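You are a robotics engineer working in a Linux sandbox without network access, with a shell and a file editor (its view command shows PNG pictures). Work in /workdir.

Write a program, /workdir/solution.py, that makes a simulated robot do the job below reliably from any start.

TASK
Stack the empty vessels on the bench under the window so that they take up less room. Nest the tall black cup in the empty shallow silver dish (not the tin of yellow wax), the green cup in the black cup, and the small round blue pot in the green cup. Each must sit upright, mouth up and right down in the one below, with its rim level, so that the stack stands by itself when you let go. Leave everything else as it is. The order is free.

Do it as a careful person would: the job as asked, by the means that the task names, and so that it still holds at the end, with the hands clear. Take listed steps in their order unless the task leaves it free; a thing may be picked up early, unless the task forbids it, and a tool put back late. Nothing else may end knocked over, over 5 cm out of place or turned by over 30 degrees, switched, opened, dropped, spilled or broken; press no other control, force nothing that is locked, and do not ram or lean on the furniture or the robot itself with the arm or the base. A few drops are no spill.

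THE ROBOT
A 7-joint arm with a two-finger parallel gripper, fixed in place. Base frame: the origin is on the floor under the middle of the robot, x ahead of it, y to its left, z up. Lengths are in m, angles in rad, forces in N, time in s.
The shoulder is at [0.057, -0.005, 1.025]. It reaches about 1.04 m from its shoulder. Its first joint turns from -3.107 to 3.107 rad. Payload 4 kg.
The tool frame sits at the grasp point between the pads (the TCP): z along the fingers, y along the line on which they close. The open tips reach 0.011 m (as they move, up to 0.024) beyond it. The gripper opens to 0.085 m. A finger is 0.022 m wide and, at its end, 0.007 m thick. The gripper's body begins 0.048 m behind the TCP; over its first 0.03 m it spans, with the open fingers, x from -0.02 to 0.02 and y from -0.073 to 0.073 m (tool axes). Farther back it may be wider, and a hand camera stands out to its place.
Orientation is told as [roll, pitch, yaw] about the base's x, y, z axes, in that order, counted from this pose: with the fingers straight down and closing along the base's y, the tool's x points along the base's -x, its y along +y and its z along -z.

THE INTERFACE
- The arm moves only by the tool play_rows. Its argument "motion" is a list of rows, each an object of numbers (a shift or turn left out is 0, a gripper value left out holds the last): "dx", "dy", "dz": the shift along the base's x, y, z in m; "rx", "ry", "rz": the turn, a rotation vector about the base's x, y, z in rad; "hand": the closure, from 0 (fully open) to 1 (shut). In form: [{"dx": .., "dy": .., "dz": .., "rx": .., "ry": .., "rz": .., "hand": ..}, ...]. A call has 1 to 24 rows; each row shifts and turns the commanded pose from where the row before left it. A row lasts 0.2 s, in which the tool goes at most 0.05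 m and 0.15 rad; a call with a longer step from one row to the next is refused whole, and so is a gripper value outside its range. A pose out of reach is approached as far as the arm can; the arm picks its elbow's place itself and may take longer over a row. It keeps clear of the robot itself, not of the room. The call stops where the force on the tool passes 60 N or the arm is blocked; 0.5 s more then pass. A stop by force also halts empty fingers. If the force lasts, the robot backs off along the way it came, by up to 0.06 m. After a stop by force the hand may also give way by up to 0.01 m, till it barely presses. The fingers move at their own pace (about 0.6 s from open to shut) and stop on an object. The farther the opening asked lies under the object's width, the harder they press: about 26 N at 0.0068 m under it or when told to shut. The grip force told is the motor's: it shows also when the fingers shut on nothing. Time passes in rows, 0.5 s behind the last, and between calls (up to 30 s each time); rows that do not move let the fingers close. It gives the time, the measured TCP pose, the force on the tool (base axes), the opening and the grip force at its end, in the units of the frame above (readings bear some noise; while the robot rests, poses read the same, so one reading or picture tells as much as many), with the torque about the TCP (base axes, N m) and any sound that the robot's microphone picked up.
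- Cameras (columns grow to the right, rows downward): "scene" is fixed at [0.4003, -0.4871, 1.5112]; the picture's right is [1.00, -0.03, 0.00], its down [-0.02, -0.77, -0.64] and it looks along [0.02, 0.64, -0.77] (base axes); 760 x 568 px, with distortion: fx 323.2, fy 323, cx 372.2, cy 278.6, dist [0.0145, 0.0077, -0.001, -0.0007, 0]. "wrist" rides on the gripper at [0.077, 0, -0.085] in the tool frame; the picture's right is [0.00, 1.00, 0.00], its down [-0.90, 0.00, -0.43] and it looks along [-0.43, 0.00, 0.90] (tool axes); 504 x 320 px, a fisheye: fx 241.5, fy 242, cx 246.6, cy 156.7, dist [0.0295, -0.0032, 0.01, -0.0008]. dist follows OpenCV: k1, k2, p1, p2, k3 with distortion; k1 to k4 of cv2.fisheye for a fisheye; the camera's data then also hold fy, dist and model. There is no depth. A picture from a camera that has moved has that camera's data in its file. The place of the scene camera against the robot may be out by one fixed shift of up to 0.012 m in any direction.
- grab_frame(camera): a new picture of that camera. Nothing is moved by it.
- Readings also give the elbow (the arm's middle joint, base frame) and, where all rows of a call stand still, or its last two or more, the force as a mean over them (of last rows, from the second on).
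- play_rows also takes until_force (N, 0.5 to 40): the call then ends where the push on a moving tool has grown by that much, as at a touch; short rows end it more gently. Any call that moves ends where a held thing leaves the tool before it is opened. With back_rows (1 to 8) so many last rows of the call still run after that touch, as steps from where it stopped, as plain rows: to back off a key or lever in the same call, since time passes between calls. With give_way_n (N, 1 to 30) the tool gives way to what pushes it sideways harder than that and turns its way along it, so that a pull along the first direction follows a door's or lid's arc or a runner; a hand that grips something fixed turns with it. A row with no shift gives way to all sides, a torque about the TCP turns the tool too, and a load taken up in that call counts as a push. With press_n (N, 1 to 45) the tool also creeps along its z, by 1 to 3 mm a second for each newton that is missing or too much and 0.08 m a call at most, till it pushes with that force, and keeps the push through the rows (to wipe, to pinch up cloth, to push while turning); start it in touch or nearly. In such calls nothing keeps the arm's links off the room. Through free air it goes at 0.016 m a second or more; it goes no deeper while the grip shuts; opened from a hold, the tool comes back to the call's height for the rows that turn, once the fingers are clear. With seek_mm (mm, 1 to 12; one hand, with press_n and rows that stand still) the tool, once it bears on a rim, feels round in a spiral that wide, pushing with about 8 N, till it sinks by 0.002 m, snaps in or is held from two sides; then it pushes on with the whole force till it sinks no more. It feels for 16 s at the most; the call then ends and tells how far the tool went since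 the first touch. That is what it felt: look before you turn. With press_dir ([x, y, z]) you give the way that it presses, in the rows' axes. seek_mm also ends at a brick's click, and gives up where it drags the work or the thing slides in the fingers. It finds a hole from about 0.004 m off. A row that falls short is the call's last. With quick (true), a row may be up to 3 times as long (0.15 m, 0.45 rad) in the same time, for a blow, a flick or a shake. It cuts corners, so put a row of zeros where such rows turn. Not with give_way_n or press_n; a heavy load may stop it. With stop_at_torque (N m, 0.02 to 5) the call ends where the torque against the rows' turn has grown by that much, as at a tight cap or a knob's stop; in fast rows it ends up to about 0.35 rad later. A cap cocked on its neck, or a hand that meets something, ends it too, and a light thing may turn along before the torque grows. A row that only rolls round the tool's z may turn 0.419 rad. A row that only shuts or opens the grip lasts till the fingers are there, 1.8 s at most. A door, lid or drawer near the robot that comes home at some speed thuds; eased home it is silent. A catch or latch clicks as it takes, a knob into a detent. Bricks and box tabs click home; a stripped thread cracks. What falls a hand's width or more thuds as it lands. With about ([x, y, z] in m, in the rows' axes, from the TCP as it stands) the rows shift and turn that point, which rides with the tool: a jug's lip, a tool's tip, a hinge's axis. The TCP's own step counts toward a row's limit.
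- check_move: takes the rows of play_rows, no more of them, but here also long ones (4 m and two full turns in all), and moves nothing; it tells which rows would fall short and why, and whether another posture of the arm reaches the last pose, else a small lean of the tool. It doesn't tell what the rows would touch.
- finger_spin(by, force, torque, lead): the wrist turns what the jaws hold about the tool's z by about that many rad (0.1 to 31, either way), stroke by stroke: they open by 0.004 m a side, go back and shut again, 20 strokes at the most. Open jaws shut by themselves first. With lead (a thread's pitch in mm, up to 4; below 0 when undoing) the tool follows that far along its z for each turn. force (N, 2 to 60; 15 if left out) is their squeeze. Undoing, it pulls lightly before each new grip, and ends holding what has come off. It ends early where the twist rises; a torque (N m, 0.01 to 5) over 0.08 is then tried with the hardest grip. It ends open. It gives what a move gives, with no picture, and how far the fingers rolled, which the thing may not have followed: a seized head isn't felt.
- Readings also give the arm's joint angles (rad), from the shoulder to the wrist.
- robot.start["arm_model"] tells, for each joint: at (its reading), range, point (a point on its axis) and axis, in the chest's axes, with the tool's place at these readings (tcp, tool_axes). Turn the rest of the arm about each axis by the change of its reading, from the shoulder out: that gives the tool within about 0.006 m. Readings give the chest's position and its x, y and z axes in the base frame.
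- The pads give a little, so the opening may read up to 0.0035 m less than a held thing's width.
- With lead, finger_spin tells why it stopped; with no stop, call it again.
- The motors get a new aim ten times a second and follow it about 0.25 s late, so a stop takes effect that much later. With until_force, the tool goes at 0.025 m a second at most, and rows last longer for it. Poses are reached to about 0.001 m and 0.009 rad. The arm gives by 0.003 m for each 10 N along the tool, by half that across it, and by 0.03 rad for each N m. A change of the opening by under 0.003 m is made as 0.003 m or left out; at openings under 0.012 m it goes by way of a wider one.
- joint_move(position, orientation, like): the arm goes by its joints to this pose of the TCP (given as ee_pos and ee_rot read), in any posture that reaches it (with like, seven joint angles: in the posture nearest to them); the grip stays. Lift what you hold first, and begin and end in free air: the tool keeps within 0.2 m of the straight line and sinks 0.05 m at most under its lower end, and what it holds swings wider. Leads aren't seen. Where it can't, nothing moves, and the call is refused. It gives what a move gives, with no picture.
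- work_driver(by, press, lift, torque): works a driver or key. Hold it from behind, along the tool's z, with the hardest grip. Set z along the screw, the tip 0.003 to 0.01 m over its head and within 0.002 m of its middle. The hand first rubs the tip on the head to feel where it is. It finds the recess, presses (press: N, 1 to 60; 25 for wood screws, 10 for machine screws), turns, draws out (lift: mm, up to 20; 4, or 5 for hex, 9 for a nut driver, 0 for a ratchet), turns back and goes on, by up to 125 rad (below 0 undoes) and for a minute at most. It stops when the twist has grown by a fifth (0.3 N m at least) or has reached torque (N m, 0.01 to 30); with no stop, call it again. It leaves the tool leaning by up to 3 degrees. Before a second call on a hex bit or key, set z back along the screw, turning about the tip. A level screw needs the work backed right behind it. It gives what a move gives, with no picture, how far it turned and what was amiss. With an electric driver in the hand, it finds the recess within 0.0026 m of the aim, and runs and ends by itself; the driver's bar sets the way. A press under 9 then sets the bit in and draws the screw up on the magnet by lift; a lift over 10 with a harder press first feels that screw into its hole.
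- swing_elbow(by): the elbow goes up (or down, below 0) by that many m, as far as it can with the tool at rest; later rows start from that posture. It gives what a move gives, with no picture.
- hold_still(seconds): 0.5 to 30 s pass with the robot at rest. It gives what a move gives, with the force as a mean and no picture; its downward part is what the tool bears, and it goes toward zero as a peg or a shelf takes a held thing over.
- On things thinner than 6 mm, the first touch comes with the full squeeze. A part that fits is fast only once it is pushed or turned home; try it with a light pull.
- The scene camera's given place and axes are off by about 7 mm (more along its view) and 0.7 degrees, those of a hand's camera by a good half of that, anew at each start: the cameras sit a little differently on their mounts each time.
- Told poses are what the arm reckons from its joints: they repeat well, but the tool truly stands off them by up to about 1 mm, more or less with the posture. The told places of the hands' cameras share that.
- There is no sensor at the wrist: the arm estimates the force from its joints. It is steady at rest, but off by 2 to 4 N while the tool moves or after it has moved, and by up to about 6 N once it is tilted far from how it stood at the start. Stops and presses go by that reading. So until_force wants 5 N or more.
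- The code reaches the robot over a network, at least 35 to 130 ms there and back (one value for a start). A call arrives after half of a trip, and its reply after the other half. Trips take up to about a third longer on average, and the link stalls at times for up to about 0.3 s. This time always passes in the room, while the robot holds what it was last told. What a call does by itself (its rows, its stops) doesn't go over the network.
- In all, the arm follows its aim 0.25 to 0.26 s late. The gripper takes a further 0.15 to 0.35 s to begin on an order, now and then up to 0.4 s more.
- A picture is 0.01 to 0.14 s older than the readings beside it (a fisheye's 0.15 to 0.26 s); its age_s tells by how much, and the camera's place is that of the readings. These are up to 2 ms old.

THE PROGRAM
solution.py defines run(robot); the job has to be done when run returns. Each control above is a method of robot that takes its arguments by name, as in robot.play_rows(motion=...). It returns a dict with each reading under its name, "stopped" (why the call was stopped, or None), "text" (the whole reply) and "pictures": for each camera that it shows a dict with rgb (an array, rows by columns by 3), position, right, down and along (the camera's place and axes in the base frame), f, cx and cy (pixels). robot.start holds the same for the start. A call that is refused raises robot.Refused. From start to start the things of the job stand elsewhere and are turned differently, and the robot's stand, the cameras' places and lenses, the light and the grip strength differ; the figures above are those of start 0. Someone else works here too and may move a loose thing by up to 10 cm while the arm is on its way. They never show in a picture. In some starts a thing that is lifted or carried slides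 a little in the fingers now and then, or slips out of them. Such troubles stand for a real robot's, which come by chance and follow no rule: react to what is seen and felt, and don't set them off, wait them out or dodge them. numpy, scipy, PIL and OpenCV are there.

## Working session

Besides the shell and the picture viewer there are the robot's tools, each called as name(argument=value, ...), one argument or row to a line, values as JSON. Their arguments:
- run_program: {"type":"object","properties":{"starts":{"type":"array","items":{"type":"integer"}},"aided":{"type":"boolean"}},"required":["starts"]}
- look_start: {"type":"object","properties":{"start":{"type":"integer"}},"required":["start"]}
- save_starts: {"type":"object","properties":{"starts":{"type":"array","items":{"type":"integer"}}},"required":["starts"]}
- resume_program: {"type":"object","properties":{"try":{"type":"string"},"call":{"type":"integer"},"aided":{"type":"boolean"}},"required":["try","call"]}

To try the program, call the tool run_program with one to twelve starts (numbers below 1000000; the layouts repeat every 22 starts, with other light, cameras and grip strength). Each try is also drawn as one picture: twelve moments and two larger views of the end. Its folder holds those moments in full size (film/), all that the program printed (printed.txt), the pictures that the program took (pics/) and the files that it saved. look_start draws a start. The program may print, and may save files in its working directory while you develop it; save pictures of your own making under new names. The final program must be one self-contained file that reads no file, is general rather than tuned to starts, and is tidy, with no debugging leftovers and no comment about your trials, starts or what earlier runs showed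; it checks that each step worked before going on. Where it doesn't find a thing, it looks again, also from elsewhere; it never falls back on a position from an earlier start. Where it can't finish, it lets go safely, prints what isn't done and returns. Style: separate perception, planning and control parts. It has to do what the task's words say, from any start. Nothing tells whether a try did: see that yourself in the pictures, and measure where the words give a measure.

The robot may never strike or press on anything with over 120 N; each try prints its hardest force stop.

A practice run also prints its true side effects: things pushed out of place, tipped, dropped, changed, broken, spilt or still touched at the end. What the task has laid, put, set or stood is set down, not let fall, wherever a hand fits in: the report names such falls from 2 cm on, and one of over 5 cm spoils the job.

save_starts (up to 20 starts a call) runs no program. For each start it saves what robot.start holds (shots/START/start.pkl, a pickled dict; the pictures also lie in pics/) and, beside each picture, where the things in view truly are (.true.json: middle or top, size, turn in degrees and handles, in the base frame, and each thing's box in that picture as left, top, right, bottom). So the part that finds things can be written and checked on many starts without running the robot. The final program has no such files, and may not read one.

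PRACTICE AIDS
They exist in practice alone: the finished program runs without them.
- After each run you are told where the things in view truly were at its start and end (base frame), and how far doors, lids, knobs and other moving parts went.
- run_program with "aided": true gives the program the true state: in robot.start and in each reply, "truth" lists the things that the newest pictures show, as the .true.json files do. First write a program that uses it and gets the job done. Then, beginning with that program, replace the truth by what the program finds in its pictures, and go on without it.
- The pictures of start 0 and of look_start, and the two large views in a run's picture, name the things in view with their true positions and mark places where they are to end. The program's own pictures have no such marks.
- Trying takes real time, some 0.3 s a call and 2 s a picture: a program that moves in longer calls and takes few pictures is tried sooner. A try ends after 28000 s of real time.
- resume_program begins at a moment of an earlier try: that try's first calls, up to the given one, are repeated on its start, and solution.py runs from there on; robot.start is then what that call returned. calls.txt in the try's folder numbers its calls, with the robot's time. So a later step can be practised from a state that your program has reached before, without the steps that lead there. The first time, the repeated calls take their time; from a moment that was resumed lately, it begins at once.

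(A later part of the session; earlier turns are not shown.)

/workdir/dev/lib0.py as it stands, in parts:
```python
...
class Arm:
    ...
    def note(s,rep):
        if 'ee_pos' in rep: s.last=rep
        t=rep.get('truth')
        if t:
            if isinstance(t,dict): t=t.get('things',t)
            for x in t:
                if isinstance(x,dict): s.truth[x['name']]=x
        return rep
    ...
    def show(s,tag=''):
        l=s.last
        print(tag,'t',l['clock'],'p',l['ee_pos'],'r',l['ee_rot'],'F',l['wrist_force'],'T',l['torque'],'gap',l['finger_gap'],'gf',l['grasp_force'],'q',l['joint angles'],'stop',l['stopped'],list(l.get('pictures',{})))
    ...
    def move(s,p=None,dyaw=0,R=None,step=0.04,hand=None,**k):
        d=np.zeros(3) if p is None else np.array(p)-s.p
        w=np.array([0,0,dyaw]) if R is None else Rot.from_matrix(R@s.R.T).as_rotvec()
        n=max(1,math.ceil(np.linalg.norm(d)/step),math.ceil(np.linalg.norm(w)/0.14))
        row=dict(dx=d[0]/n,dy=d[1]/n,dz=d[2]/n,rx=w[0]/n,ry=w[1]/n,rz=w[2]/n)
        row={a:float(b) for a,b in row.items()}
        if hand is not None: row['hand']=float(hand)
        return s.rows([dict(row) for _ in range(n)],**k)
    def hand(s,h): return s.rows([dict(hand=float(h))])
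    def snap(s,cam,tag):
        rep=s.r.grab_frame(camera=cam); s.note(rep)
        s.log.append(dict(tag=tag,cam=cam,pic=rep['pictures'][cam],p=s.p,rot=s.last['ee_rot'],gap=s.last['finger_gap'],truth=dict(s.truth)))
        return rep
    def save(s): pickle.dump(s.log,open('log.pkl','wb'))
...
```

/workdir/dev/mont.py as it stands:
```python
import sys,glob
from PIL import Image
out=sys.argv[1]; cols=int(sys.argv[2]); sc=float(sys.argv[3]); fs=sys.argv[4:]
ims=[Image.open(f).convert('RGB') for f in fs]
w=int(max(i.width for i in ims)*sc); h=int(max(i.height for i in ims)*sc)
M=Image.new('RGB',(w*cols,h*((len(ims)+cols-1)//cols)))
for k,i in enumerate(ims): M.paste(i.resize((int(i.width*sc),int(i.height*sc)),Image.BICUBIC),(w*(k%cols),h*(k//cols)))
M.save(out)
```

View /workdir/dev/a.png

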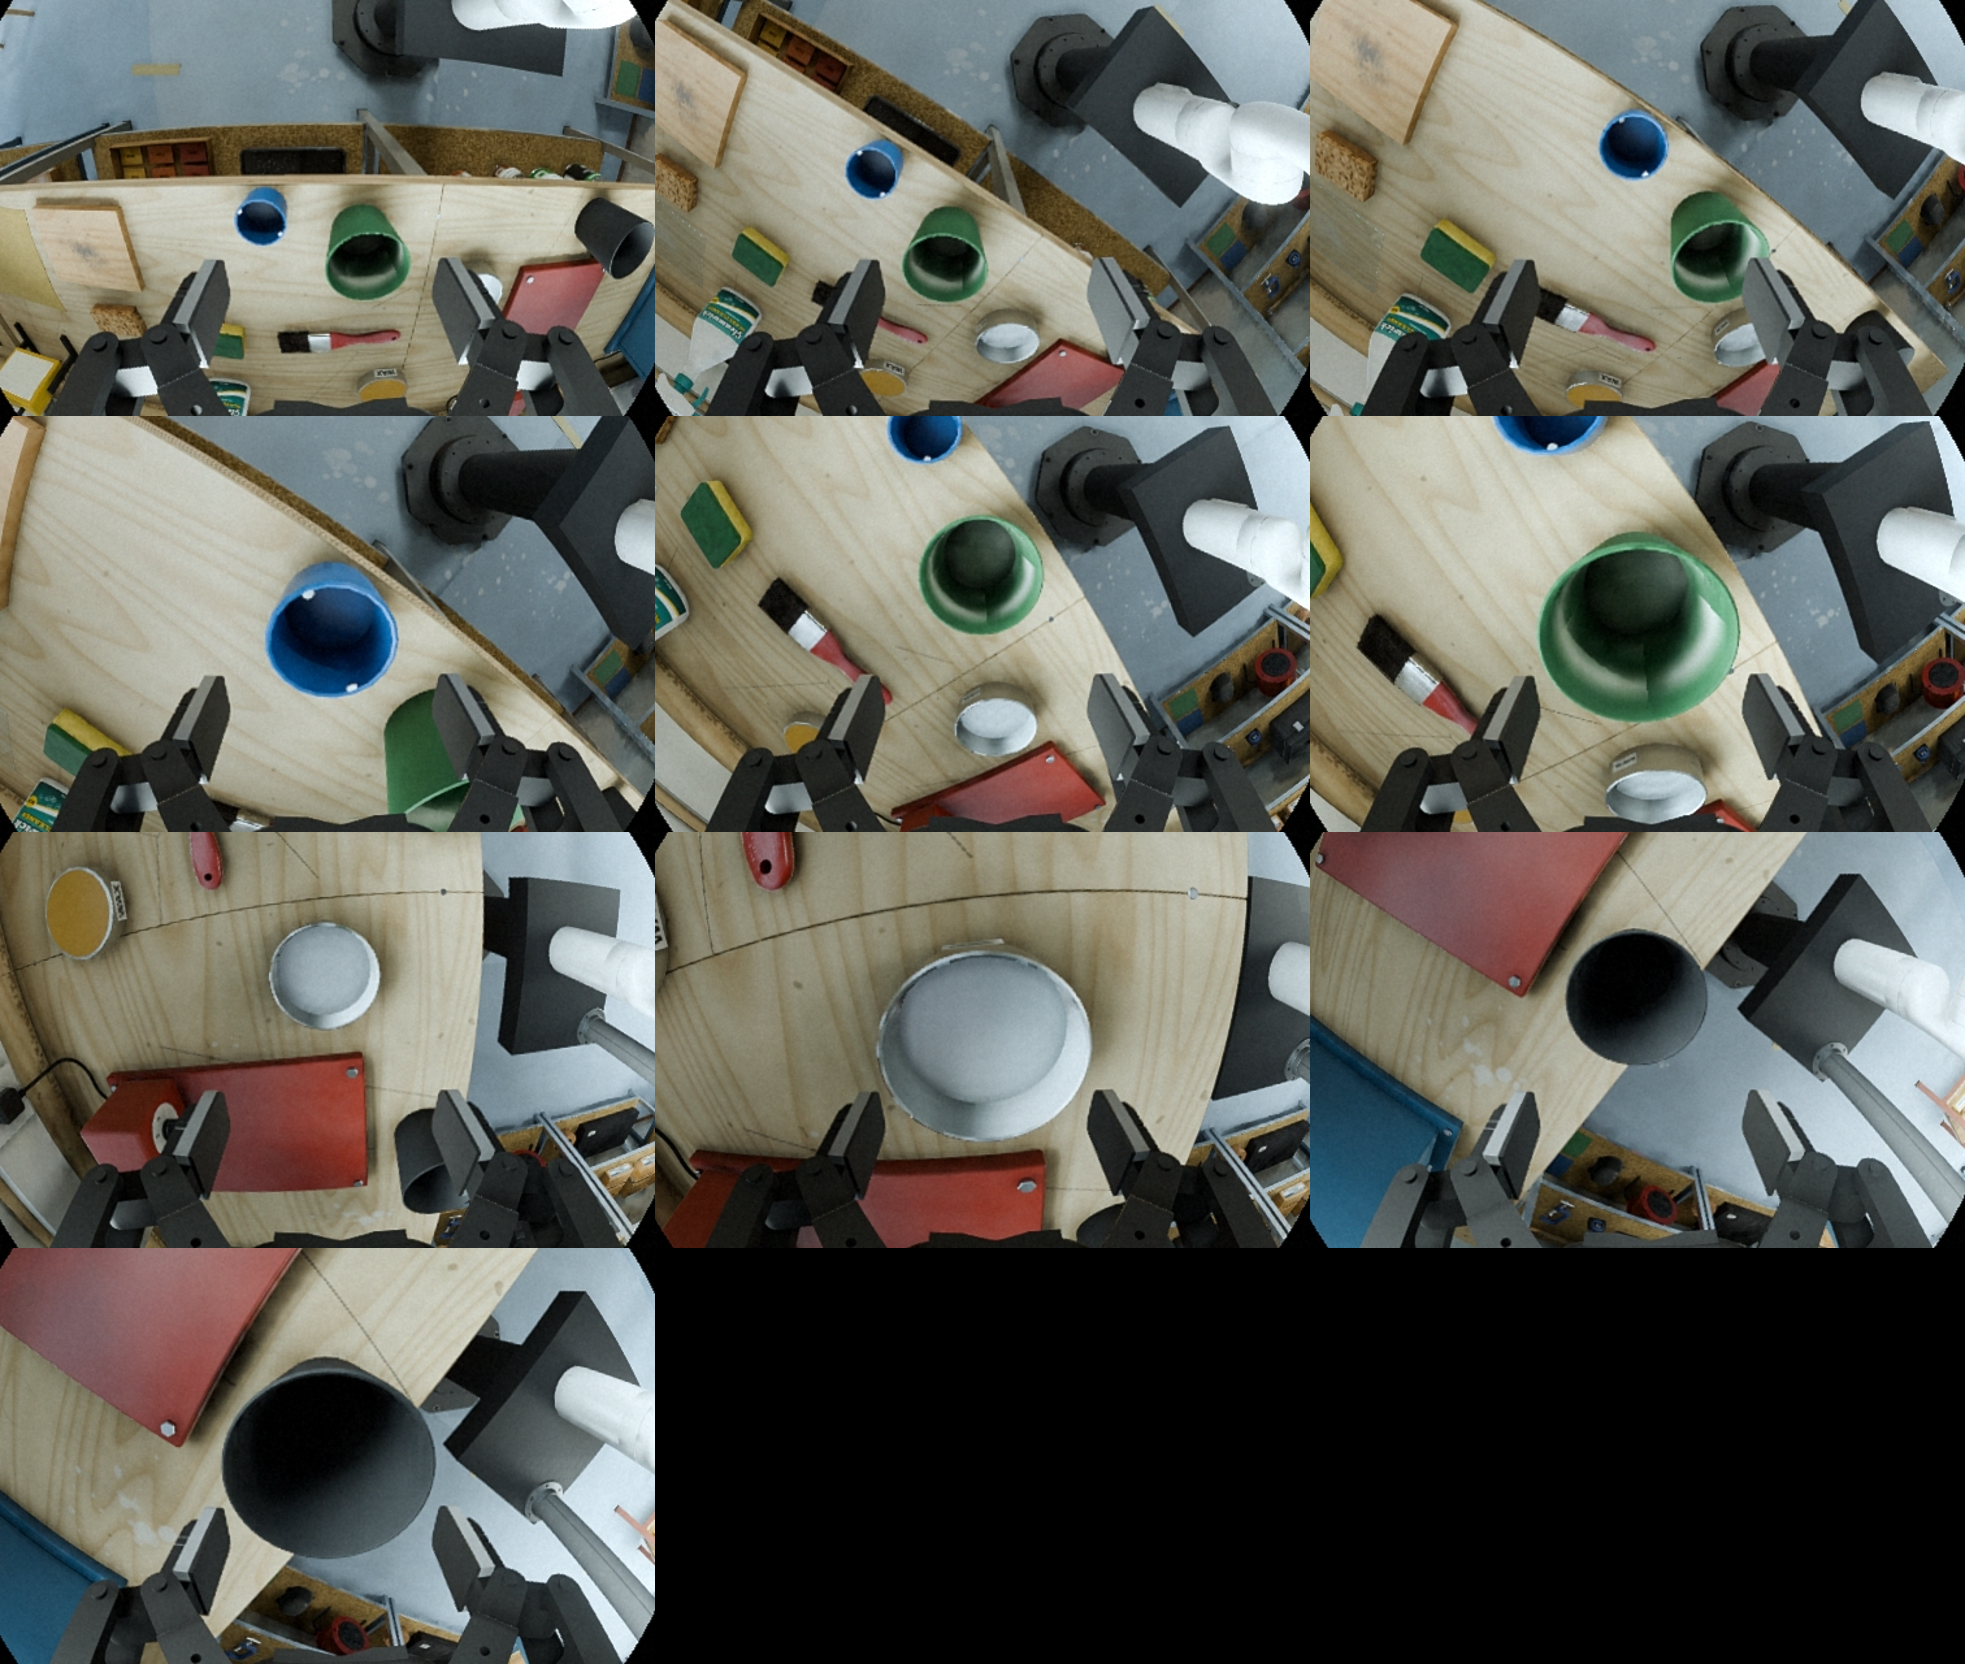

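```bash
cd /workdir; cat > dev/cam.py <<'E'
import numpy as np, cv2
class Cam:
    def __init__(s,pic):
        s.rgb=pic['rgb']; s.pos=np.array(pic['position'],float)
        A=np.array([pic['right'],pic['down'],pic['along']],float)
        u,_,v=np.linalg.svd(A); s.A=u@v
        s.fx=pic['f']; s.fy=pic.get('fy',pic['f']); s.cx=pic['cx']; s.cy=pic['cy']
        s.dist=np.array(pic.get('dist',[0]*5),float); s.fish=pic.get('model')=='fisheye'
    def project(s,P):
        Q=(np.asarray(P,float)-s.pos)@s.A.T
        x,y,z=Q[...,0],Q[...,1],Q[...,2]
        if s.fish:
            r=np.hypot(x,y)+1e-12; th=np.arctan2(r,z); t=th*th; k=s.dist
            g=th*(1+t*(k[0]+t*(k[1]+t*(k[2]+t*k[3]))))/r
            u,v=x*g,y*g
        else:
            z=np.maximum(z,1e-3); a,b=x/z,y/z; r=a*a+b*b; k1,k2,p1,p2,k3=s.dist
            g=1+r*(k1+r*(k2+r*k3))
            u=a*g+2*p1*a*b+p2*(r+2*a*a); v=b*g+p1*(r+2*b*b)+2*p2*a*b
        return np.stack([u*s.fx+s.cx,v*s.fy+s.cy],-1)
def circle(c,r,z,n=90):
    a=np.linspace(0,2*np.pi,n,endpoint=False)
    return np.stack([c[0]+r*np.cos(a),c[1]+r*np.sin(a),np.full(n,z)],-1)
E
cat > dev/ov.py <<'E'
import pickle,sys,numpy as np,cv2
sys.path.insert(0,'dev')
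from cam import *
L=pickle.load(open('runs/003_start0/log.pkl','rb'))
D={'back box':(0.034,0.945,0.034),'plaster cup':(0.052,0.99,0.042),'hard oil dish':(0.055,0.936,0.053),'mixing cup':(0.055,1.01,0.045)}
T=L[-1]['truth']
out=[]
for nm,(r,z,rb) in D.items():
  row=[]
  c=T[nm]['centre']
  for e in [L[0],L[1]]+[e for e in L if e['tag']==nm+' low']:
    cam=Cam(e['pic']); uv=cam.project(np.vstack([circle(c,r,z,40),circle(c,rb,0.9,40)]))
    m=(uv.max(0)+uv.min(0))/2; h=(uv.max(0)-uv.min(0)).max()*0.6; k=480/(2*h)
    M=np.array([[k,0,-k*(m[0]-h)],[0,k,-k*(m[1]-h)]])
    im=cv2.warpAffine(cam.rgb,M,(480,480),flags=cv2.INTER_CUBIC)
    im=(255*(im/255.)**0.7).astype(np.uint8)
    for p in uv@M[:,:2].T+M[:,2]: cv2.circle(im,(int(round(p[0])),int(round(p[1]))),1,(255,0,0),-1)
    row.append(im)
  out.append(np.hstack(row))
cv2.imwrite('dev/a.png',np.vstack(out)[...,::-1])
E
python3 dev/ov.py
```

```text
(no output)
```

View /workdir/dev/a.png

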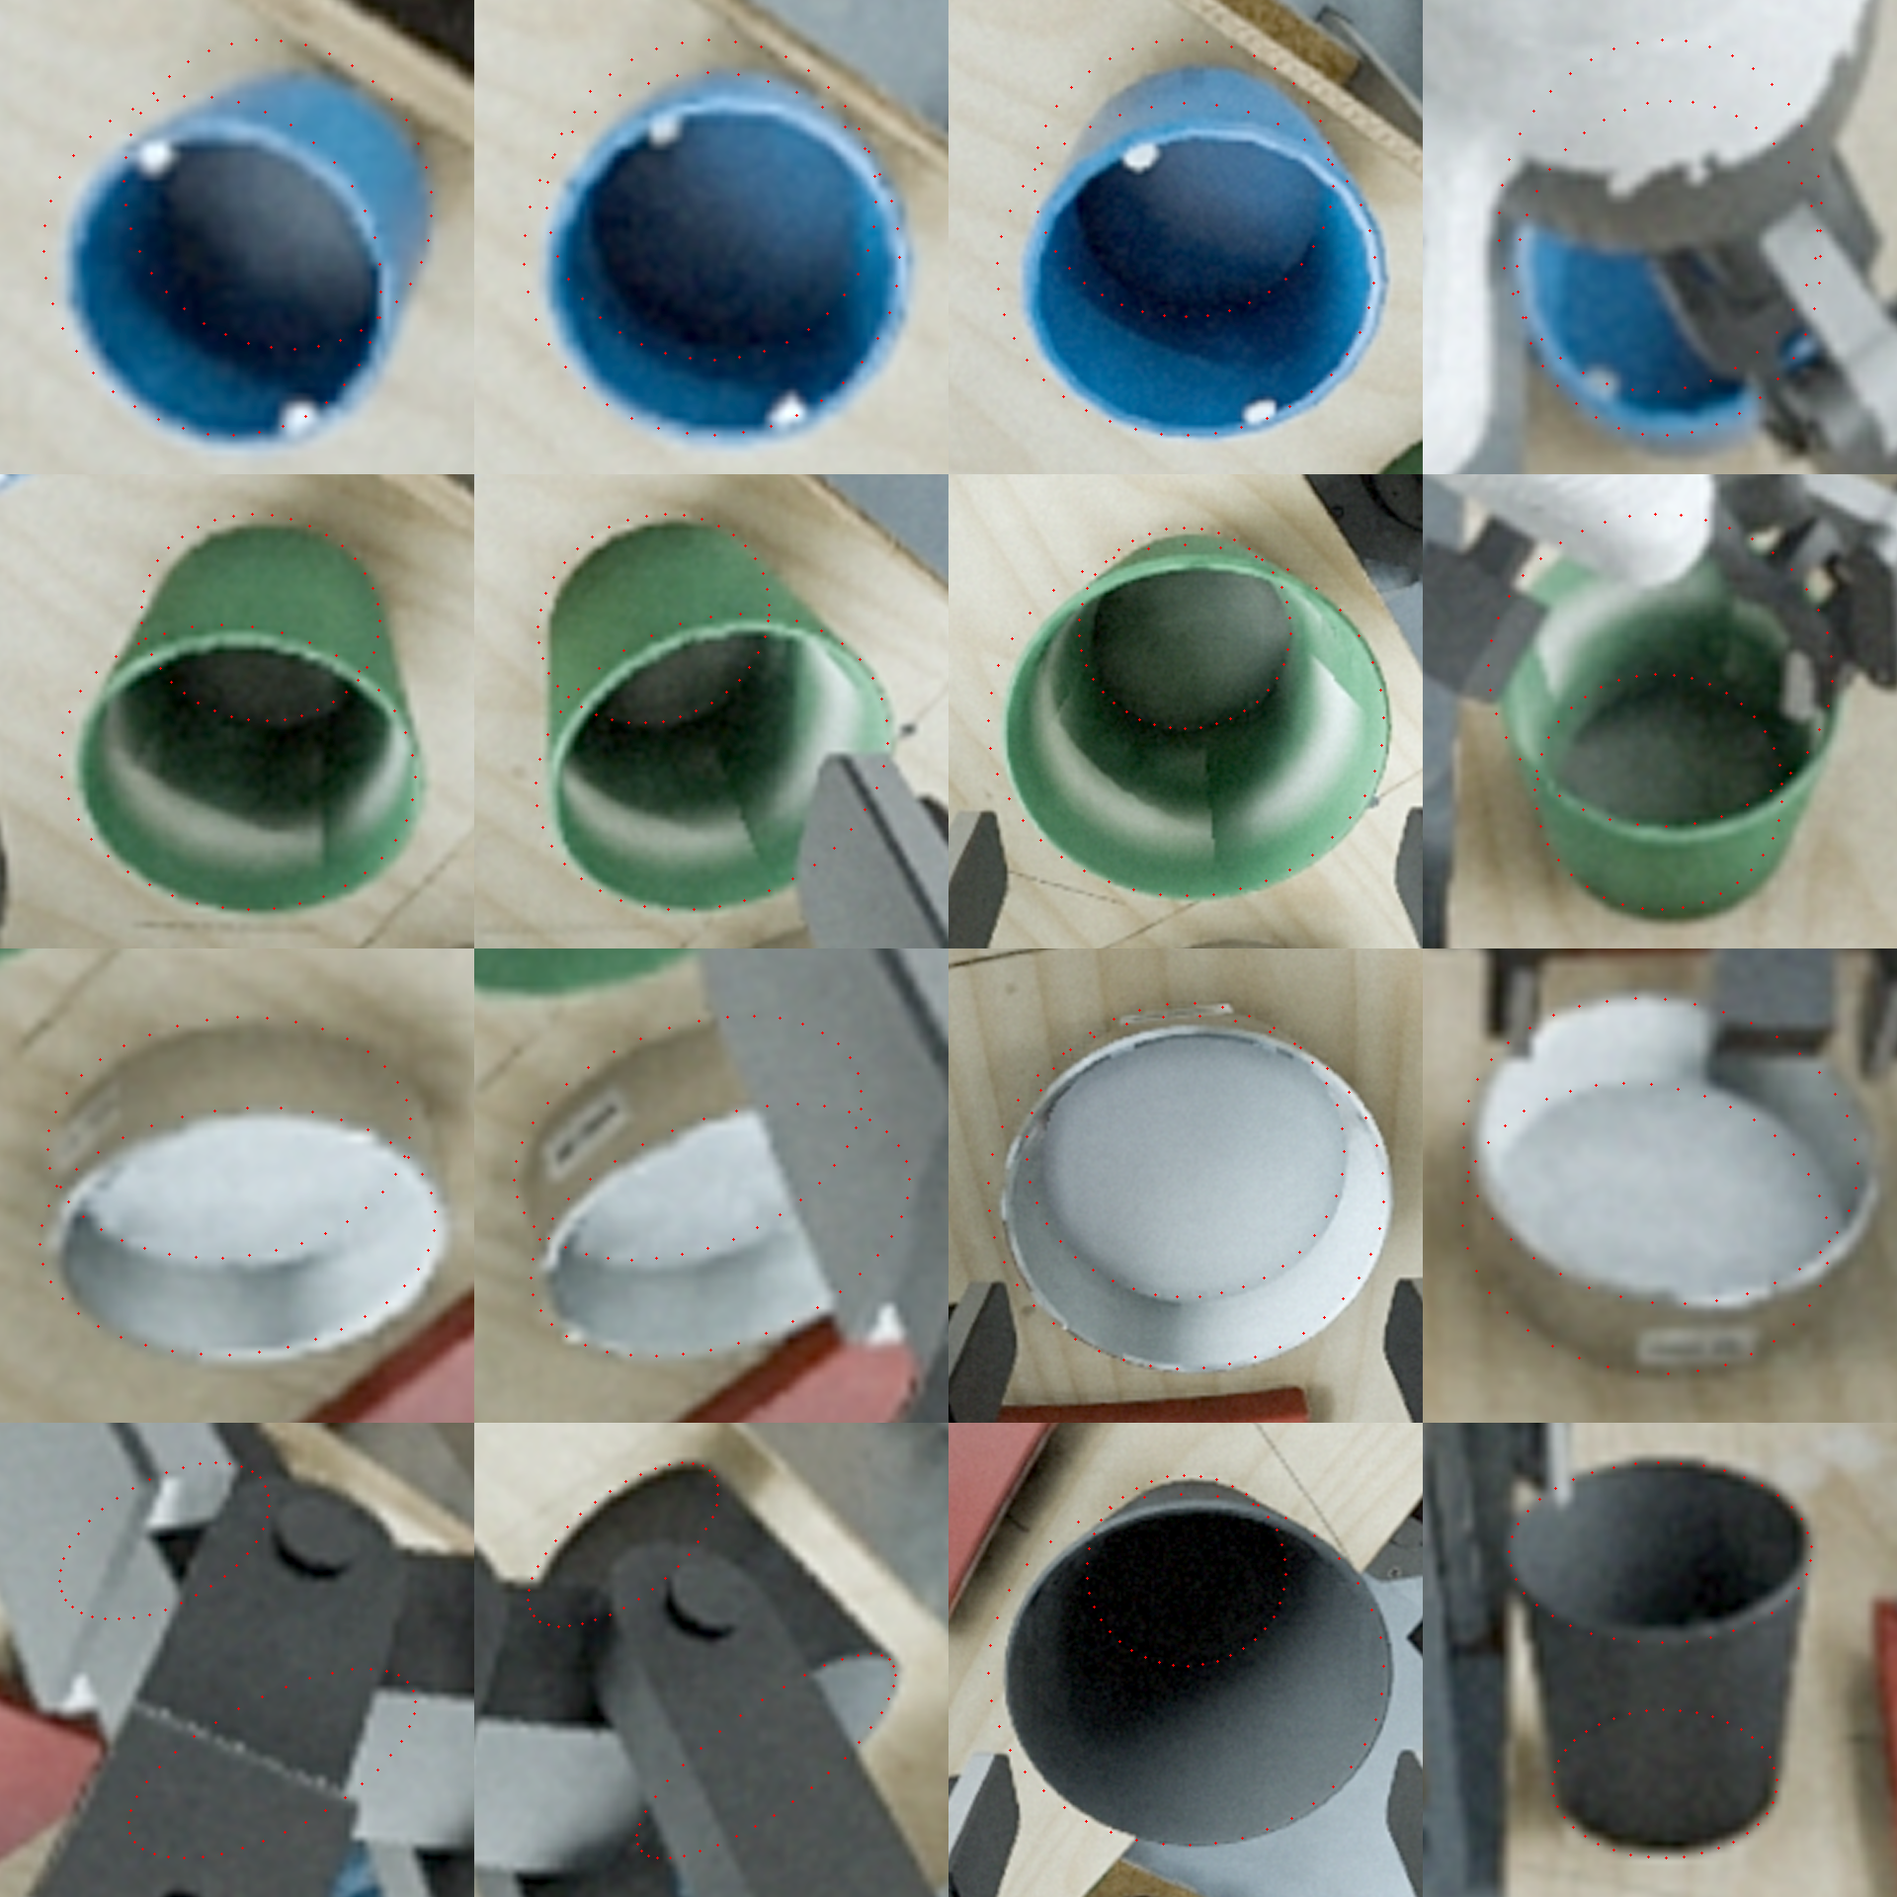

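```bash
cd /workdir; cat dev/lib0.py > solution.py; cat >> solution.py <<'E'
def tip(g):
    y=0.037-(0.085-g)/2
    return 0.011+math.sqrt(0.0575**2-y*y)-0.044
def H(g): return 1-g/0.085
def tr(a,nm):
    x=a.truth[nm]; print('    ',nm,x['centre'],x['tilt'],x['yaw'],x['foot_top_z'])
def run(robot):
    a=Arm(robot)
    for nm,top,g0,gs in (('back box',0.945,0.030,(0.038,0.042,0.046,0.05,0.056,0.07)),('plaster cup',0.99,0.066,(0.072,0.076,0.080,0.085))):
        c=np.array(a.truth[nm]['centre'])
        yaw=math.radians(57)
        a.move([c[0],c[1],1.1],dyaw=yaw-a.yaw,hand=H(g0)); a.move([c[0],c[1],top+0.04]); a.show(nm)
        a.move([c[0],c[1],top+tip(gs[2])-0.015],step=0.01,until_force=8); a.show('in')
        for g in gs:
            a.hand(H(g)); a.show('open %.3f'%g)
        a.snap('wrist',nm+' held'); tr(a,nm)
        a.move(a.p+[0,0,0.05],step=0.015); a.show('lift')
        a.snap('wrist',nm+' lifted'); a.snap('scene',nm+' lifted'); tr(a,nm)
        a.note(robot.hold_still(seconds=3)); a.show('still')
        a.snap('wrist',nm+' lifted2'); tr(a,nm)
        a.move(a.p+[0,0,-0.055],step=0.01,until_force=6); a.show('down')
        a.hand(H(g0)); a.show('rel')
        a.move([c[0],c[1],1.1]); a.snap('wrist',nm+' after'); tr(a,nm)
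    a.save()
E
```

```text
(no output)
```

run_program(
  starts=[0],
  aided=true,
)

```text
start 0: the program ran to its end; ended at 46 s after 36 calls; force stops 0; side effects: none; picture: runs/004_start0/film.png
truly, at the start (base frame, m): mixing cup middle [0.403, 0.228, 0.955], turned -121.0 degrees; hard oil dish middle [0.527, -0.022, 0.918], turned 0.0 degrees; plaster cup middle [0.412, -0.215, 0.945], turned -74.0 degrees; back box middle [0.375, -0.348, 0.923], turned -123.0 degrees
truly, at the end (base frame, m): mixing cup middle [0.403, 0.228, 0.955], turned -121.0 degrees; hard oil dish middle [0.527, -0.022, 0.918], turned 0.0 degrees; plaster cup middle [0.458, -0.251, 0.945], turned -72.0 degrees; back box middle [0.362, -0.339, 0.923], turned -124.0 degrees; oil brush middle [0.64, -0.24, 0.908], turned -86.0 degrees; wax sponge middle [0.64, -0.46, 0.916]; open wax tin middle [0.8, -0.14, 0.914], turned -90.0 degrees
now lies on the row's line, as far along as the tool got []
rel t 23.1 p [0.3766, -0.3498, 0.9673] r [-0.016, 0.002, 0.991] F [-0.3, -1.1, 11.1] T [-0.26, -0.55, -0.11] gap 0.0317 gf 1.9 q [-0.625, 0.449, 0.319, 1.557, -0.154, 1.147, -1.175] stop None []
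     back box [0.362, -0.339, 0.923] 0 -124.0 [0.9, 0.945]
plaster cup t 28.3 p [0.4116, -0.2147, 1.0296] r [-0.002, 0.002, 0.999] F [-0.2, -0.2, 0.3] T [0.07, -0.03, -0.04] gap 0.0668 gf 0.1 q [-0.335, 0.267, 0.281, 1.607, -0.073, 1.276, -1.515] stop None []
in t 30.5 p [0.4127, -0.2149, 0.9887] r [-0.002, 0.002, 0.999] F [0.0, -0.7, 1.0] T [0.14, 0.04, 0.08] gap 0.0668 gf 0.3 q [-0.337, 0.304, 0.279, 1.695, -0.087, 1.154, -1.503] stop None []
open 0.072 t 31.7 p [0.4127, -0.2148, 0.9887] r [-0.002, 0.002, 0.999] F [0.0, -0.7, 0.9] T [0.15, 0.03, 0.06] gap 0.0727 gf 0.1 q [-0.337, 0.304, 0.279, 1.695, -0.087, 1.154, -1.503] stop None []
open 0.076 t 32.9 p [0.4127, -0.2149, 0.9887] r [-0.002, 0.002, 0.999] F [-0.1, -0.7, 0.9] T [0.14, 0.04, 0.07] gap 0.0769 gf 0.0 q [-0.337, 0.304, 0.279, 1.695, -0.087, 1.154, -1.503] stop None []
open 0.080 t 34.2 p [0.4127, -0.2149, 0.9887] r [-0.002, 0.002, 0.999] F [-0.1, -0.7, 0.9] T [0.14, 0.02, 0.06] gap 0.0808 gf 0.0 q [-0.337, 0.304, 0.279, 1.695, -0.087, 1.154, -1.503] stop None []
open 0.085 t 35.3 p [0.4127, -0.2148, 0.9887] r [-0.002, 0.002, 0.999] F [-0.1, -0.7, 0.9] T [0.16, 0.05, 0.06] gap 0.0851 gf 0.0 q [-0.337, 0.304, 0.279, 1.695, -0.087, 1.154, -1.503] stop None []
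     plaster cup [0.458, -0.251, 0.945] 0 -72.0 [0.9, 0.99]
lift t 36.8 p [0.4123, -0.2147, 1.0388] r [-0.002, 0.002, 0.999] F [-1.1, -1.8, -1.9] T [0.2, -0.31, -0.27] gap 0.0851 gf 0.0 q [-0.33, 0.262, 0.288, 1.585, -0.073, 1.306, -1.515] stop None []
     plaster cup [0.458, -0.251, 0.945] 0 -72.0 [0.9, 0.99]
still t 40.5 p [0.4123, -0.2147, 1.0384] r [-0.002, 0.002, 0.999] F [-1.2, -1.7, -1.8] T [0.17, -0.32, -0.27] gap 0.0851 gf 0.1 q [-0.33, 0.262, 0.288, 1.585, -0.075, 1.306, -1.515] stop None []
     plaster cup [0.458, -0.251, 0.945] 0 -72.0 [0.9, 0.99]
down t 43.3 p [0.4125, -0.2149, 0.9828] r [0.0, 0.002, 0.999] F [-0.6, -1.3, 1.2] T [0.28, -0.36, 0.07] gap 0.0851 gf 0.1 q [-0.333, 0.311, 0.286, 1.707, -0.093, 1.138, -1.497] stop None []
rel t 44.5 p [0.4125, -0.2147, 0.9836] r [0.0, 0.002, 0.999] F [0.0, -0.3, 1.4] T [0.06, -0.19, 0.06] gap 0.0664 gf 0.0 q [-0.333, 0.309, 0.286, 1.705, -0.093, 1.14, -1.497] stop None []
     plaster cup [0.458, -0.251, 0.945] 0 -72.0 [0.9, 0.99]
```

```bash
cd /workdir; cut -c1-330 runs/004_start0/printed.txt | head -24; python3 dev/mont.py dev/a.png 3 1.2 runs/004_start0/pics/0[0-9][1-9]*.png runs/004_start0/pics/0[1-9]0*.png; ls runs/004_start0/pics
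```

```text
back box t 3.4 p [0.375, -0.3474, 0.9849] r [0.002, 0.002, 0.993] F [-1.5, -2.0, 1.4] T [0.04, -0.11, 0.02] gap 0.0295 gf 0.1 q [-0.628, 0.436, 0.309, 1.515, -0.136, 1.213, -1.19] stop None []
in t 5.3 p [0.3754, -0.3486, 0.9529] r [0.0, 0.002, 0.991] F [0.4, -1.2, 4.0] T [0.06, -0.12, 0.04] gap 0.0288 gf 0.0 q [-0.632, 0.468, 0.307, 1.574, -0.15, 1.122, -1.176] stop None []
open 0.038 t 6.4 p [0.3743, -0.3472, 0.9519] r [0.0, 0.002, 0.991] F [0.4, -0.4, 1.1] T [0.07, -0.03, -0.05] gap 0.0376 gf 0.1 q [-0.632, 0.466, 0.307, 1.581, -0.15, 1.117, -1.176] stop None []
open 0.042 t 7.4 p [0.3743, -0.3472, 0.9519] r [0.0, 0.002, 0.991] F [0.1, -0.5, 0.5] T [0.04, -0.05, -0.05] gap 0.0428 gf 0.0 q [-0.632, 0.466, 0.307, 1.581, -0.148, 1.117, -1.176] stop None []
open 0.046 t 8.7 p [0.3748, -0.3473, 0.9519] r [0.002, 0.004, 0.993] F [0.6, 0.0, -0.3] T [-0.04, 0.14, -0.01] gap 0.0484 gf 0.1 q [-0.63, 0.468, 0.307, 1.58, -0.148, 1.117, -1.178] stop None []
open 0.050 t 9.8 p [0.3745, -0.3474, 0.9524] r [0.0, 0.002, 0.991] F [-0.1, -0.8, 1.2] T [0.11, 0.07, -0.01] gap 0.0481 gf 0.0 q [-0.63, 0.466, 0.307, 1.58, -0.148, 1.119, -1.178] stop None []
open 0.056 t 11.4 p [0.3747, -0.3476, 0.9527] r [0.0, 0.004, 0.991] F [0.8, 0.0, 0.8] T [0.03, 0.1, -0.04] gap 0.0553 gf 0.0 q [-0.63, 0.466, 0.307, 1.58, -0.148, 1.121, -1.178] stop None []
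open 0.070 t 13.9 p [0.3749, -0.3485, 0.9539] r [0.002, 0.0, 0.991] F [-0.2, -1.5, 4.8] T [0.31, 0.01, -0.02] gap 0.0727 gf 1.7 q [-0.634, 0.468, 0.307, 1.571, -0.152, 1.127, -1.176] stop None []
     back box [0.367, -0.343, 0.924] 3 -124.0 [0.9, 0.948]
lift t 15.3 p [0.3747, -0.3475, 1.0029] r [-0.004, 0.0, 0.993] F [-0.1, -1.4, 1.1] T [0.09, -0.2, -0.19] gap 0.0707 gf 0.1 q [-0.625, 0.419, 0.321, 1.482, -0.136, 1.26, -1.189] stop None []
     back box [0.363, -0.339, 0.923] 0 -125.0 [0.9, 0.945]
still t 19.0 p [0.3746, -0.3477, 1.0022] r [-0.002, 0.0, 0.991] F [-0.2, -1.4, 1.0] T [0.1, -0.23, -0.19] gap 0.0707 gf 0.0 q [-0.625, 0.419, 0.319, 1.484, -0.136, 1.258, -1.189] stop None []
     back box [0.363, -0.339, 0.923] 0 -125.0 [0.9, 0.945]
down t 21.7 p [0.3747, -0.3476, 0.9608] r [0.002, -0.001, 0.991] F [-0.7, -1.0, 2.6] T [0.0, -0.14, -0.12] gap 0.0707 gf 0.6 q [-0.627, 0.459, 0.318, 1.562, -0.152, 1.147, -1.175] stop stopped in row 6: the force on the tool changed by as much as was asked; the commanded pose now lies on the row's line, as far along as the tool 
rel t 23.1 p [0.3766, -0.3498, 0.9673] r [-0.016, 0.002, 0.991] F [-0.3, -1.1, 11.1] T [-0.26, -0.55, -0.11] gap 0.0317 gf 1.9 q [-0.625, 0.449, 0.319, 1.557, -0.154, 1.147, -1.175] stop None []
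     back box [0.362, -0.339, 0.923] 0 -124.0 [0.9, 0.945]
plaster cup t 28.3 p [0.4116, -0.2147, 1.0296] r [-0.002, 0.002, 0.999] F [-0.2, -0.2, 0.3] T [0.07, -0.03, -0.04] gap 0.0668 gf 0.1 q [-0.335, 0.267, 0.281, 1.607, -0.073, 1.276, -1.515] stop None []
in t 30.5 p [0.4127, -0.2149, 0.9887] r [-0.002, 0.002, 0.999] F [0.0, -0.7, 1.0] T [0.14, 0.04, 0.08] gap 0.0668 gf 0.3 q [-0.337, 0.304, 0.279, 1.695, -0.087, 1.154, -1.503] stop None []
open 0.072 t 31.7 p [0.4127, -0.2148, 0.9887] r [-0.002, 0.002, 0.999] F [0.0, -0.7, 0.9] T [0.15, 0.03, 0.06] gap 0.0727 gf 0.1 q [-0.337, 0.304, 0.279, 1.695, -0.087, 1.154, -1.503] stop None []
open 0.076 t 32.9 p [0.4127, -0.2149, 0.9887] r [-0.002, 0.002, 0.999] F [-0.1, -0.7, 0.9] T [0.14, 0.04, 0.07] gap 0.0769 gf 0.0 q [-0.337, 0.304, 0.279, 1.695, -0.087, 1.154, -1.503] stop None []
open 0.080 t 34.2 p [0.4127, -0.2149, 0.9887] r [-0.002, 0.002, 0.999] F [-0.1, -0.7, 0.9] T [0.14, 0.02, 0.06] gap 0.0808 gf 0.0 q [-0.337, 0.304, 0.279, 1.695, -0.087, 1.154, -1.503] stop None []
open 0.085 t 35.3 p [0.4127, -0.2148, 0.9887] r [-0.002, 0.002, 0.999] F [-0.1, -0.7, 0.9] T [0.16, 0.05, 0.06] gap 0.0851 gf 0.0 q [-0.337, 0.304, 0.279, 1.695, -0.087, 1.154, -1.503] stop None []
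     plaster cup [0.458, -0.251, 0.945] 0 -72.0 [0.9, 0.99]
lift t 36.8 p [0.4123, -0.2147, 1.0388] r [-0.002, 0.002, 0.999] F [-1.1, -1.8, -1.9] T [0.2, -0.31, -0.27] gap 0.0851 gf 0.0 q [-0.33, 0.262, 0.288, 1.585, -0.073, 1.306, -1.515] stop None []
000_scene.json
000_scene.png
000_wrist.json
000_wrist.png
012_wrist.json
012_wrist.png
014_wrist.json
014_wrist.png
015_scene.json
015_scene.png
017_wrist.json
017_wrist.png
022_wrist.json
022_wrist.png
032_wrist.json
032_wrist.png
034_wrist.json
034_wrist.png
035_scene.json
035_scene.png
037_wrist.json
037_wrist.png
042_wrist.json
042_wrist.pngTraceback (most recent call last):
  File "/workdir/dev/mont.py", line 4, in <module>
    ims=[Image.open(f).convert('RGB') for f in fs]
         ~~~~~~~~~~^^^
    fp = builtins.open(filename, "rb")
FileNotFoundError: [Errno 2] No such file or directory: 'runs/004_start0/pics/0[1-9]0*.png'
```

View /workdir/runs/004_start0/film.png

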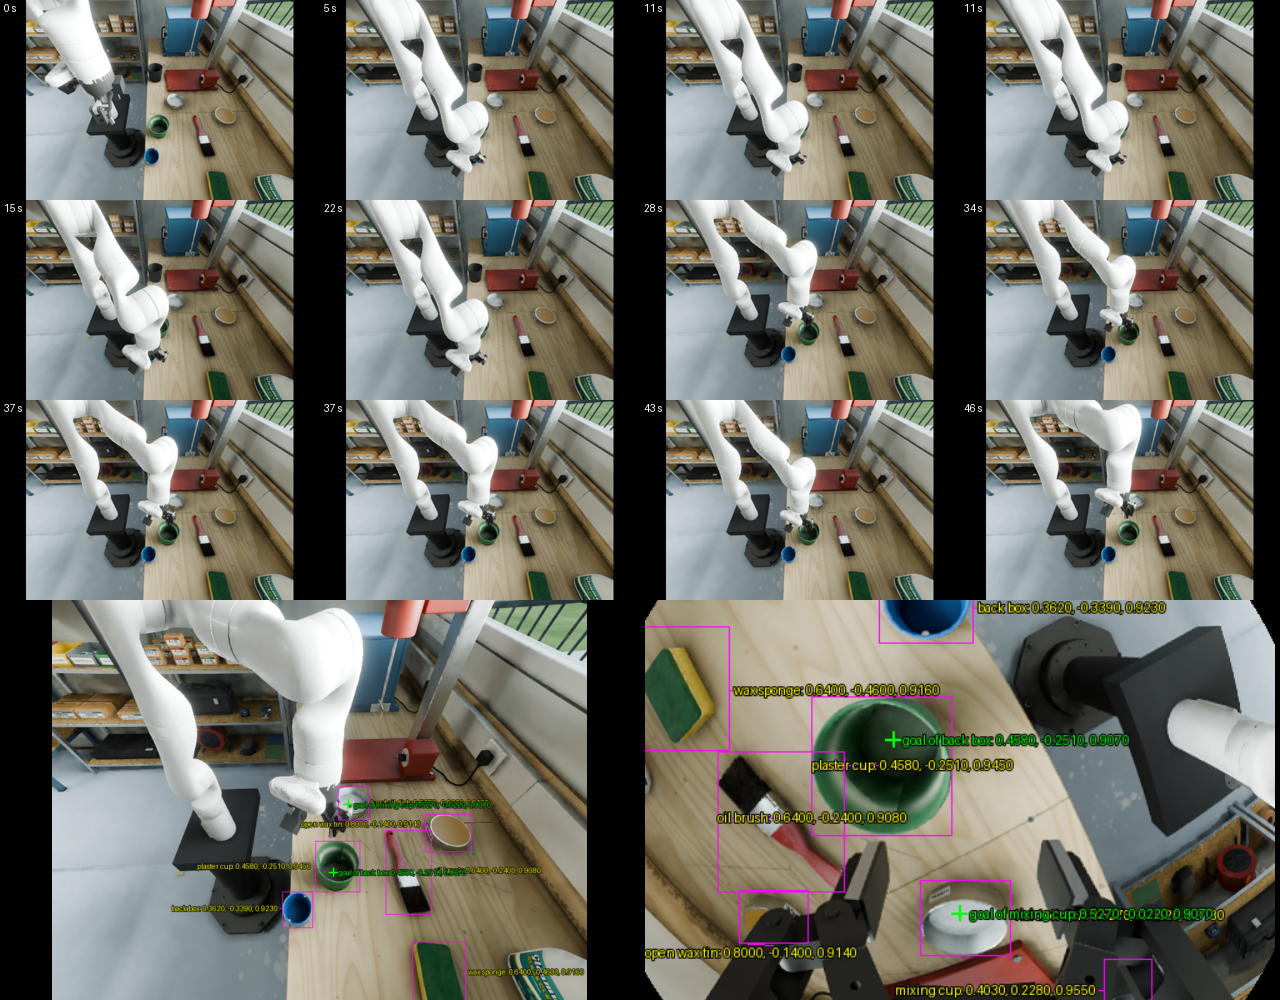

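```bash
cd /workdir; python3 dev/mont.py dev/a.png 3 1.3 runs/004_start0/pics/0{12,14,17,22,32,34}_wrist.png; python3 dev/mont.py dev/b.png 3 0.9 runs/004_start0/film/0[0-5]*.png; python3 - <<'E'
import pickle
for e in pickle.load(open('/workdir/runs/004_start0/log.pkl','rb')): print(e['tag'],e['truth']['plaster cup']['centre'])
E
```

```text
back box held [0.412, -0.215, 0.945]
back box lifted [0.412, -0.215, 0.945]
back box lifted [0.412, -0.215, 0.945]
back box lifted2 [0.412, -0.215, 0.945]
back box after [0.412, -0.215, 0.945]
plaster cup held [0.458, -0.251, 0.945]
plaster cup lifted [0.458, -0.251, 0.945]
plaster cup lifted [0.458, -0.251, 0.945]
plaster cup lifted2 [0.458, -0.251, 0.945]
plaster cup after [0.458, -0.251, 0.945]
```

View /workdir/dev/a.png

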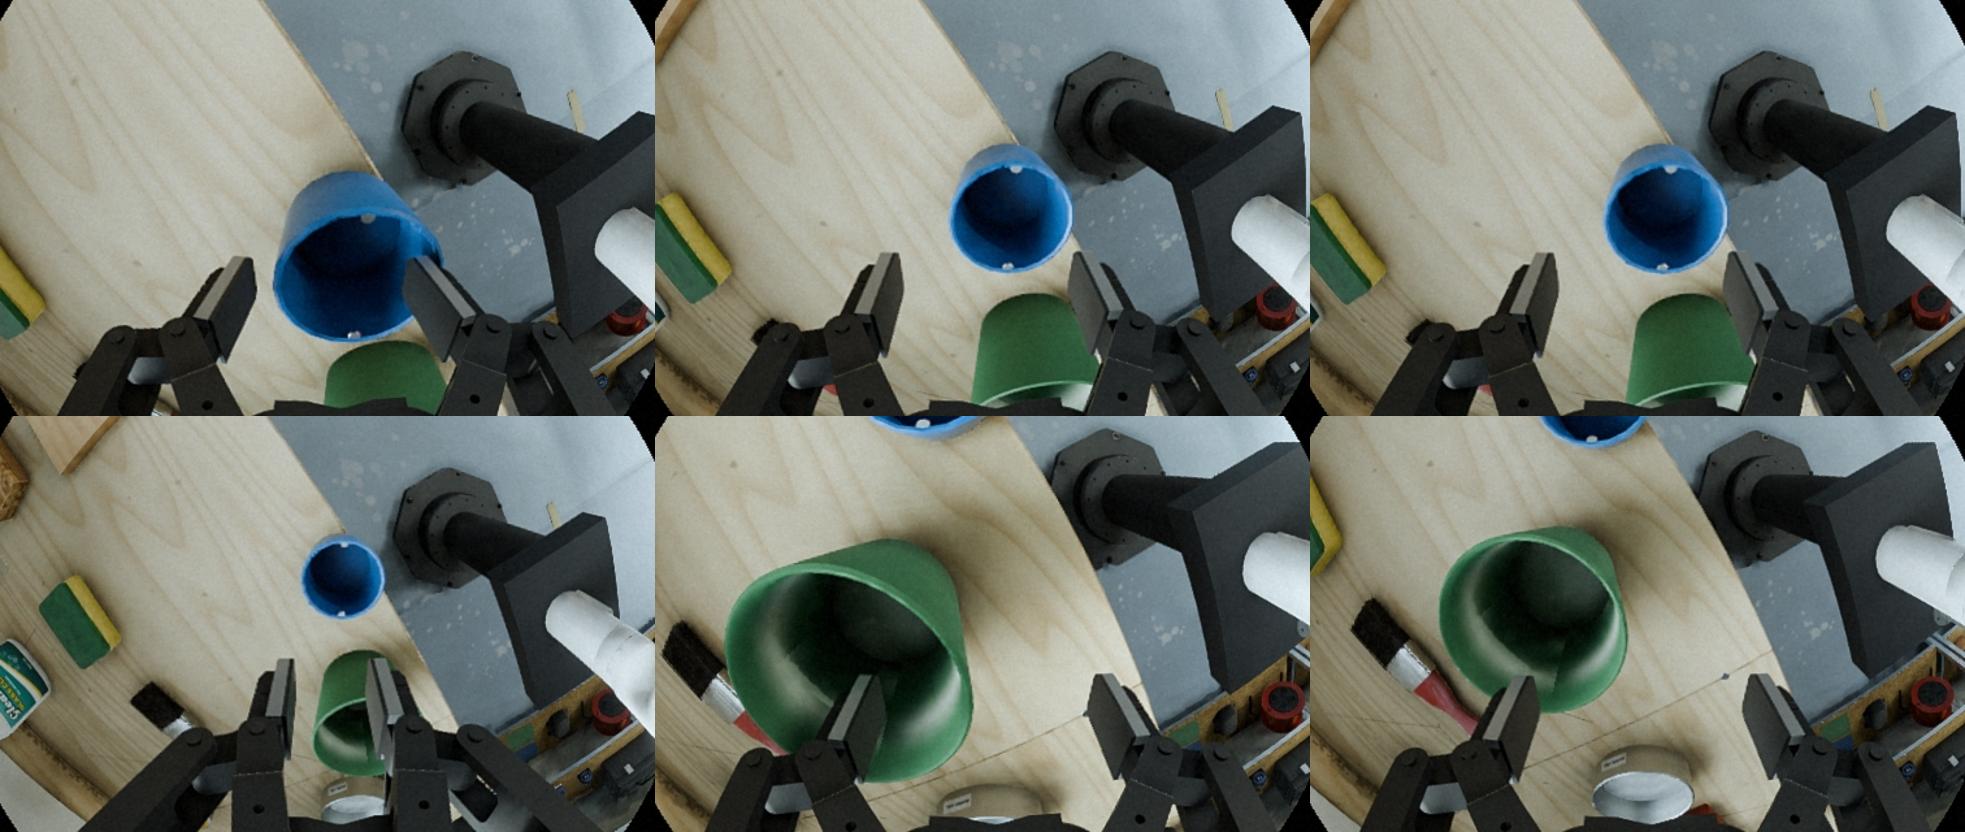

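```bash
cd /workdir; cat >> dev/lib0.py <<'E'
def tip(g):
    y=0.037-(0.085-g)/2
    return 0.011+math.sqrt(0.0575**2-y*y)-0.044
def H(g): return 1-g/0.085
def tr(a,nm):
    x=a.truth[nm]; print('    ',nm,x['centre'],x['tilt'],x['yaw'],x['foot_top_z'])
def Rz(y): return Rot.from_euler('z',y).as_matrix()
def over(a,nm,z,off=(0,0),**k):
    for i in range(3):
        c=np.array(a.truth[nm]['centre'])
        a.move([c[0]+off[0],c[1]+off[1],z],**k); a.snap('wrist',nm+' over')
        if np.linalg.norm(np.array(a.truth[nm]['centre'])-c)<0.002: break
        print('moved!',nm)
    return c
def short(s,tag=''):
    l=s.last
    print(tag,'t',l['clock'],l['ee_pos'],l['ee_rot'],'F',l['wrist_force'],'gap',l['finger_gap'],'gf',l['grasp_force'],(l['stopped'] or '')[:60], l.get('sound',''))
Arm.show=short
E
cat dev/lib0.py > solution.py; cat >> solution.py <<'E'
def run(robot):
    a=Arm(robot)
    nm='back box'; top=0.945
    c=np.array(a.truth[nm]['centre'])
    a.move([c[0],c[1],1.1],dyaw=math.radians(57)-a.yaw,hand=H(0.035)); c=over(a,nm,top+0.04)
    a.move([c[0],c[1],top+tip(0.047)-0.015],step=0.01); a.show('in')
    for g in (0.044,0.048,0.052):
        a.hand(H(g)); a.show('open %.3f'%g); a.snap('wrist','g'); tr(a,nm)
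    a.move(a.p+[0,0,0.02],step=0.01); a.show('lift')
    a.snap('wrist',nm+' lifted'); tr(a,nm)
    a.note(robot.hold_still(seconds=3)); a.snap('wrist',nm+' lifted2'); tr(a,nm)
    a.move(a.p+[0,0,-0.02],step=0.01); a.show('down')
    a.hand(H(0.035)); a.move([c[0],c[1],1.1])
    nm='plaster cup'; top=0.99
    over(a,nm,1.1); c=over(a,nm,1.04)
    for g,off in ((0.064,0),(0.047,0),(0.03,0),(0.0,0.0)):
        a.move([c[0],c[1],1.02],hand=H(g)); a.hand(H(g))
        a.move([c[0],c[1],0.935],step=0.005,until_force=6); a.show('probe %.3f'%g)
        print('   tip depth',top-(a.p[2]-tip(g))); a.snap('wrist','probe'); tr(a,nm)
        a.move([c[0],c[1],1.02])
    c=over(a,nm,1.04)
    a.move([c[0],c[1],1.02],hand=H(0.07)); a.move([c[0],c[1],top+0.011-0.022],step=0.01); a.show('in green')
    a.hand(0); a.show('open'); a.move(a.p+[0,0,0.02],step=0.01); a.snap('wrist','green lifted'); tr(a,nm)
    a.move(a.p+[0,0,-0.02],step=0.01); a.hand(H(0.07)); a.move([c[0],c[1],1.1])
    a.save()
E
```

```text
(no output)
```

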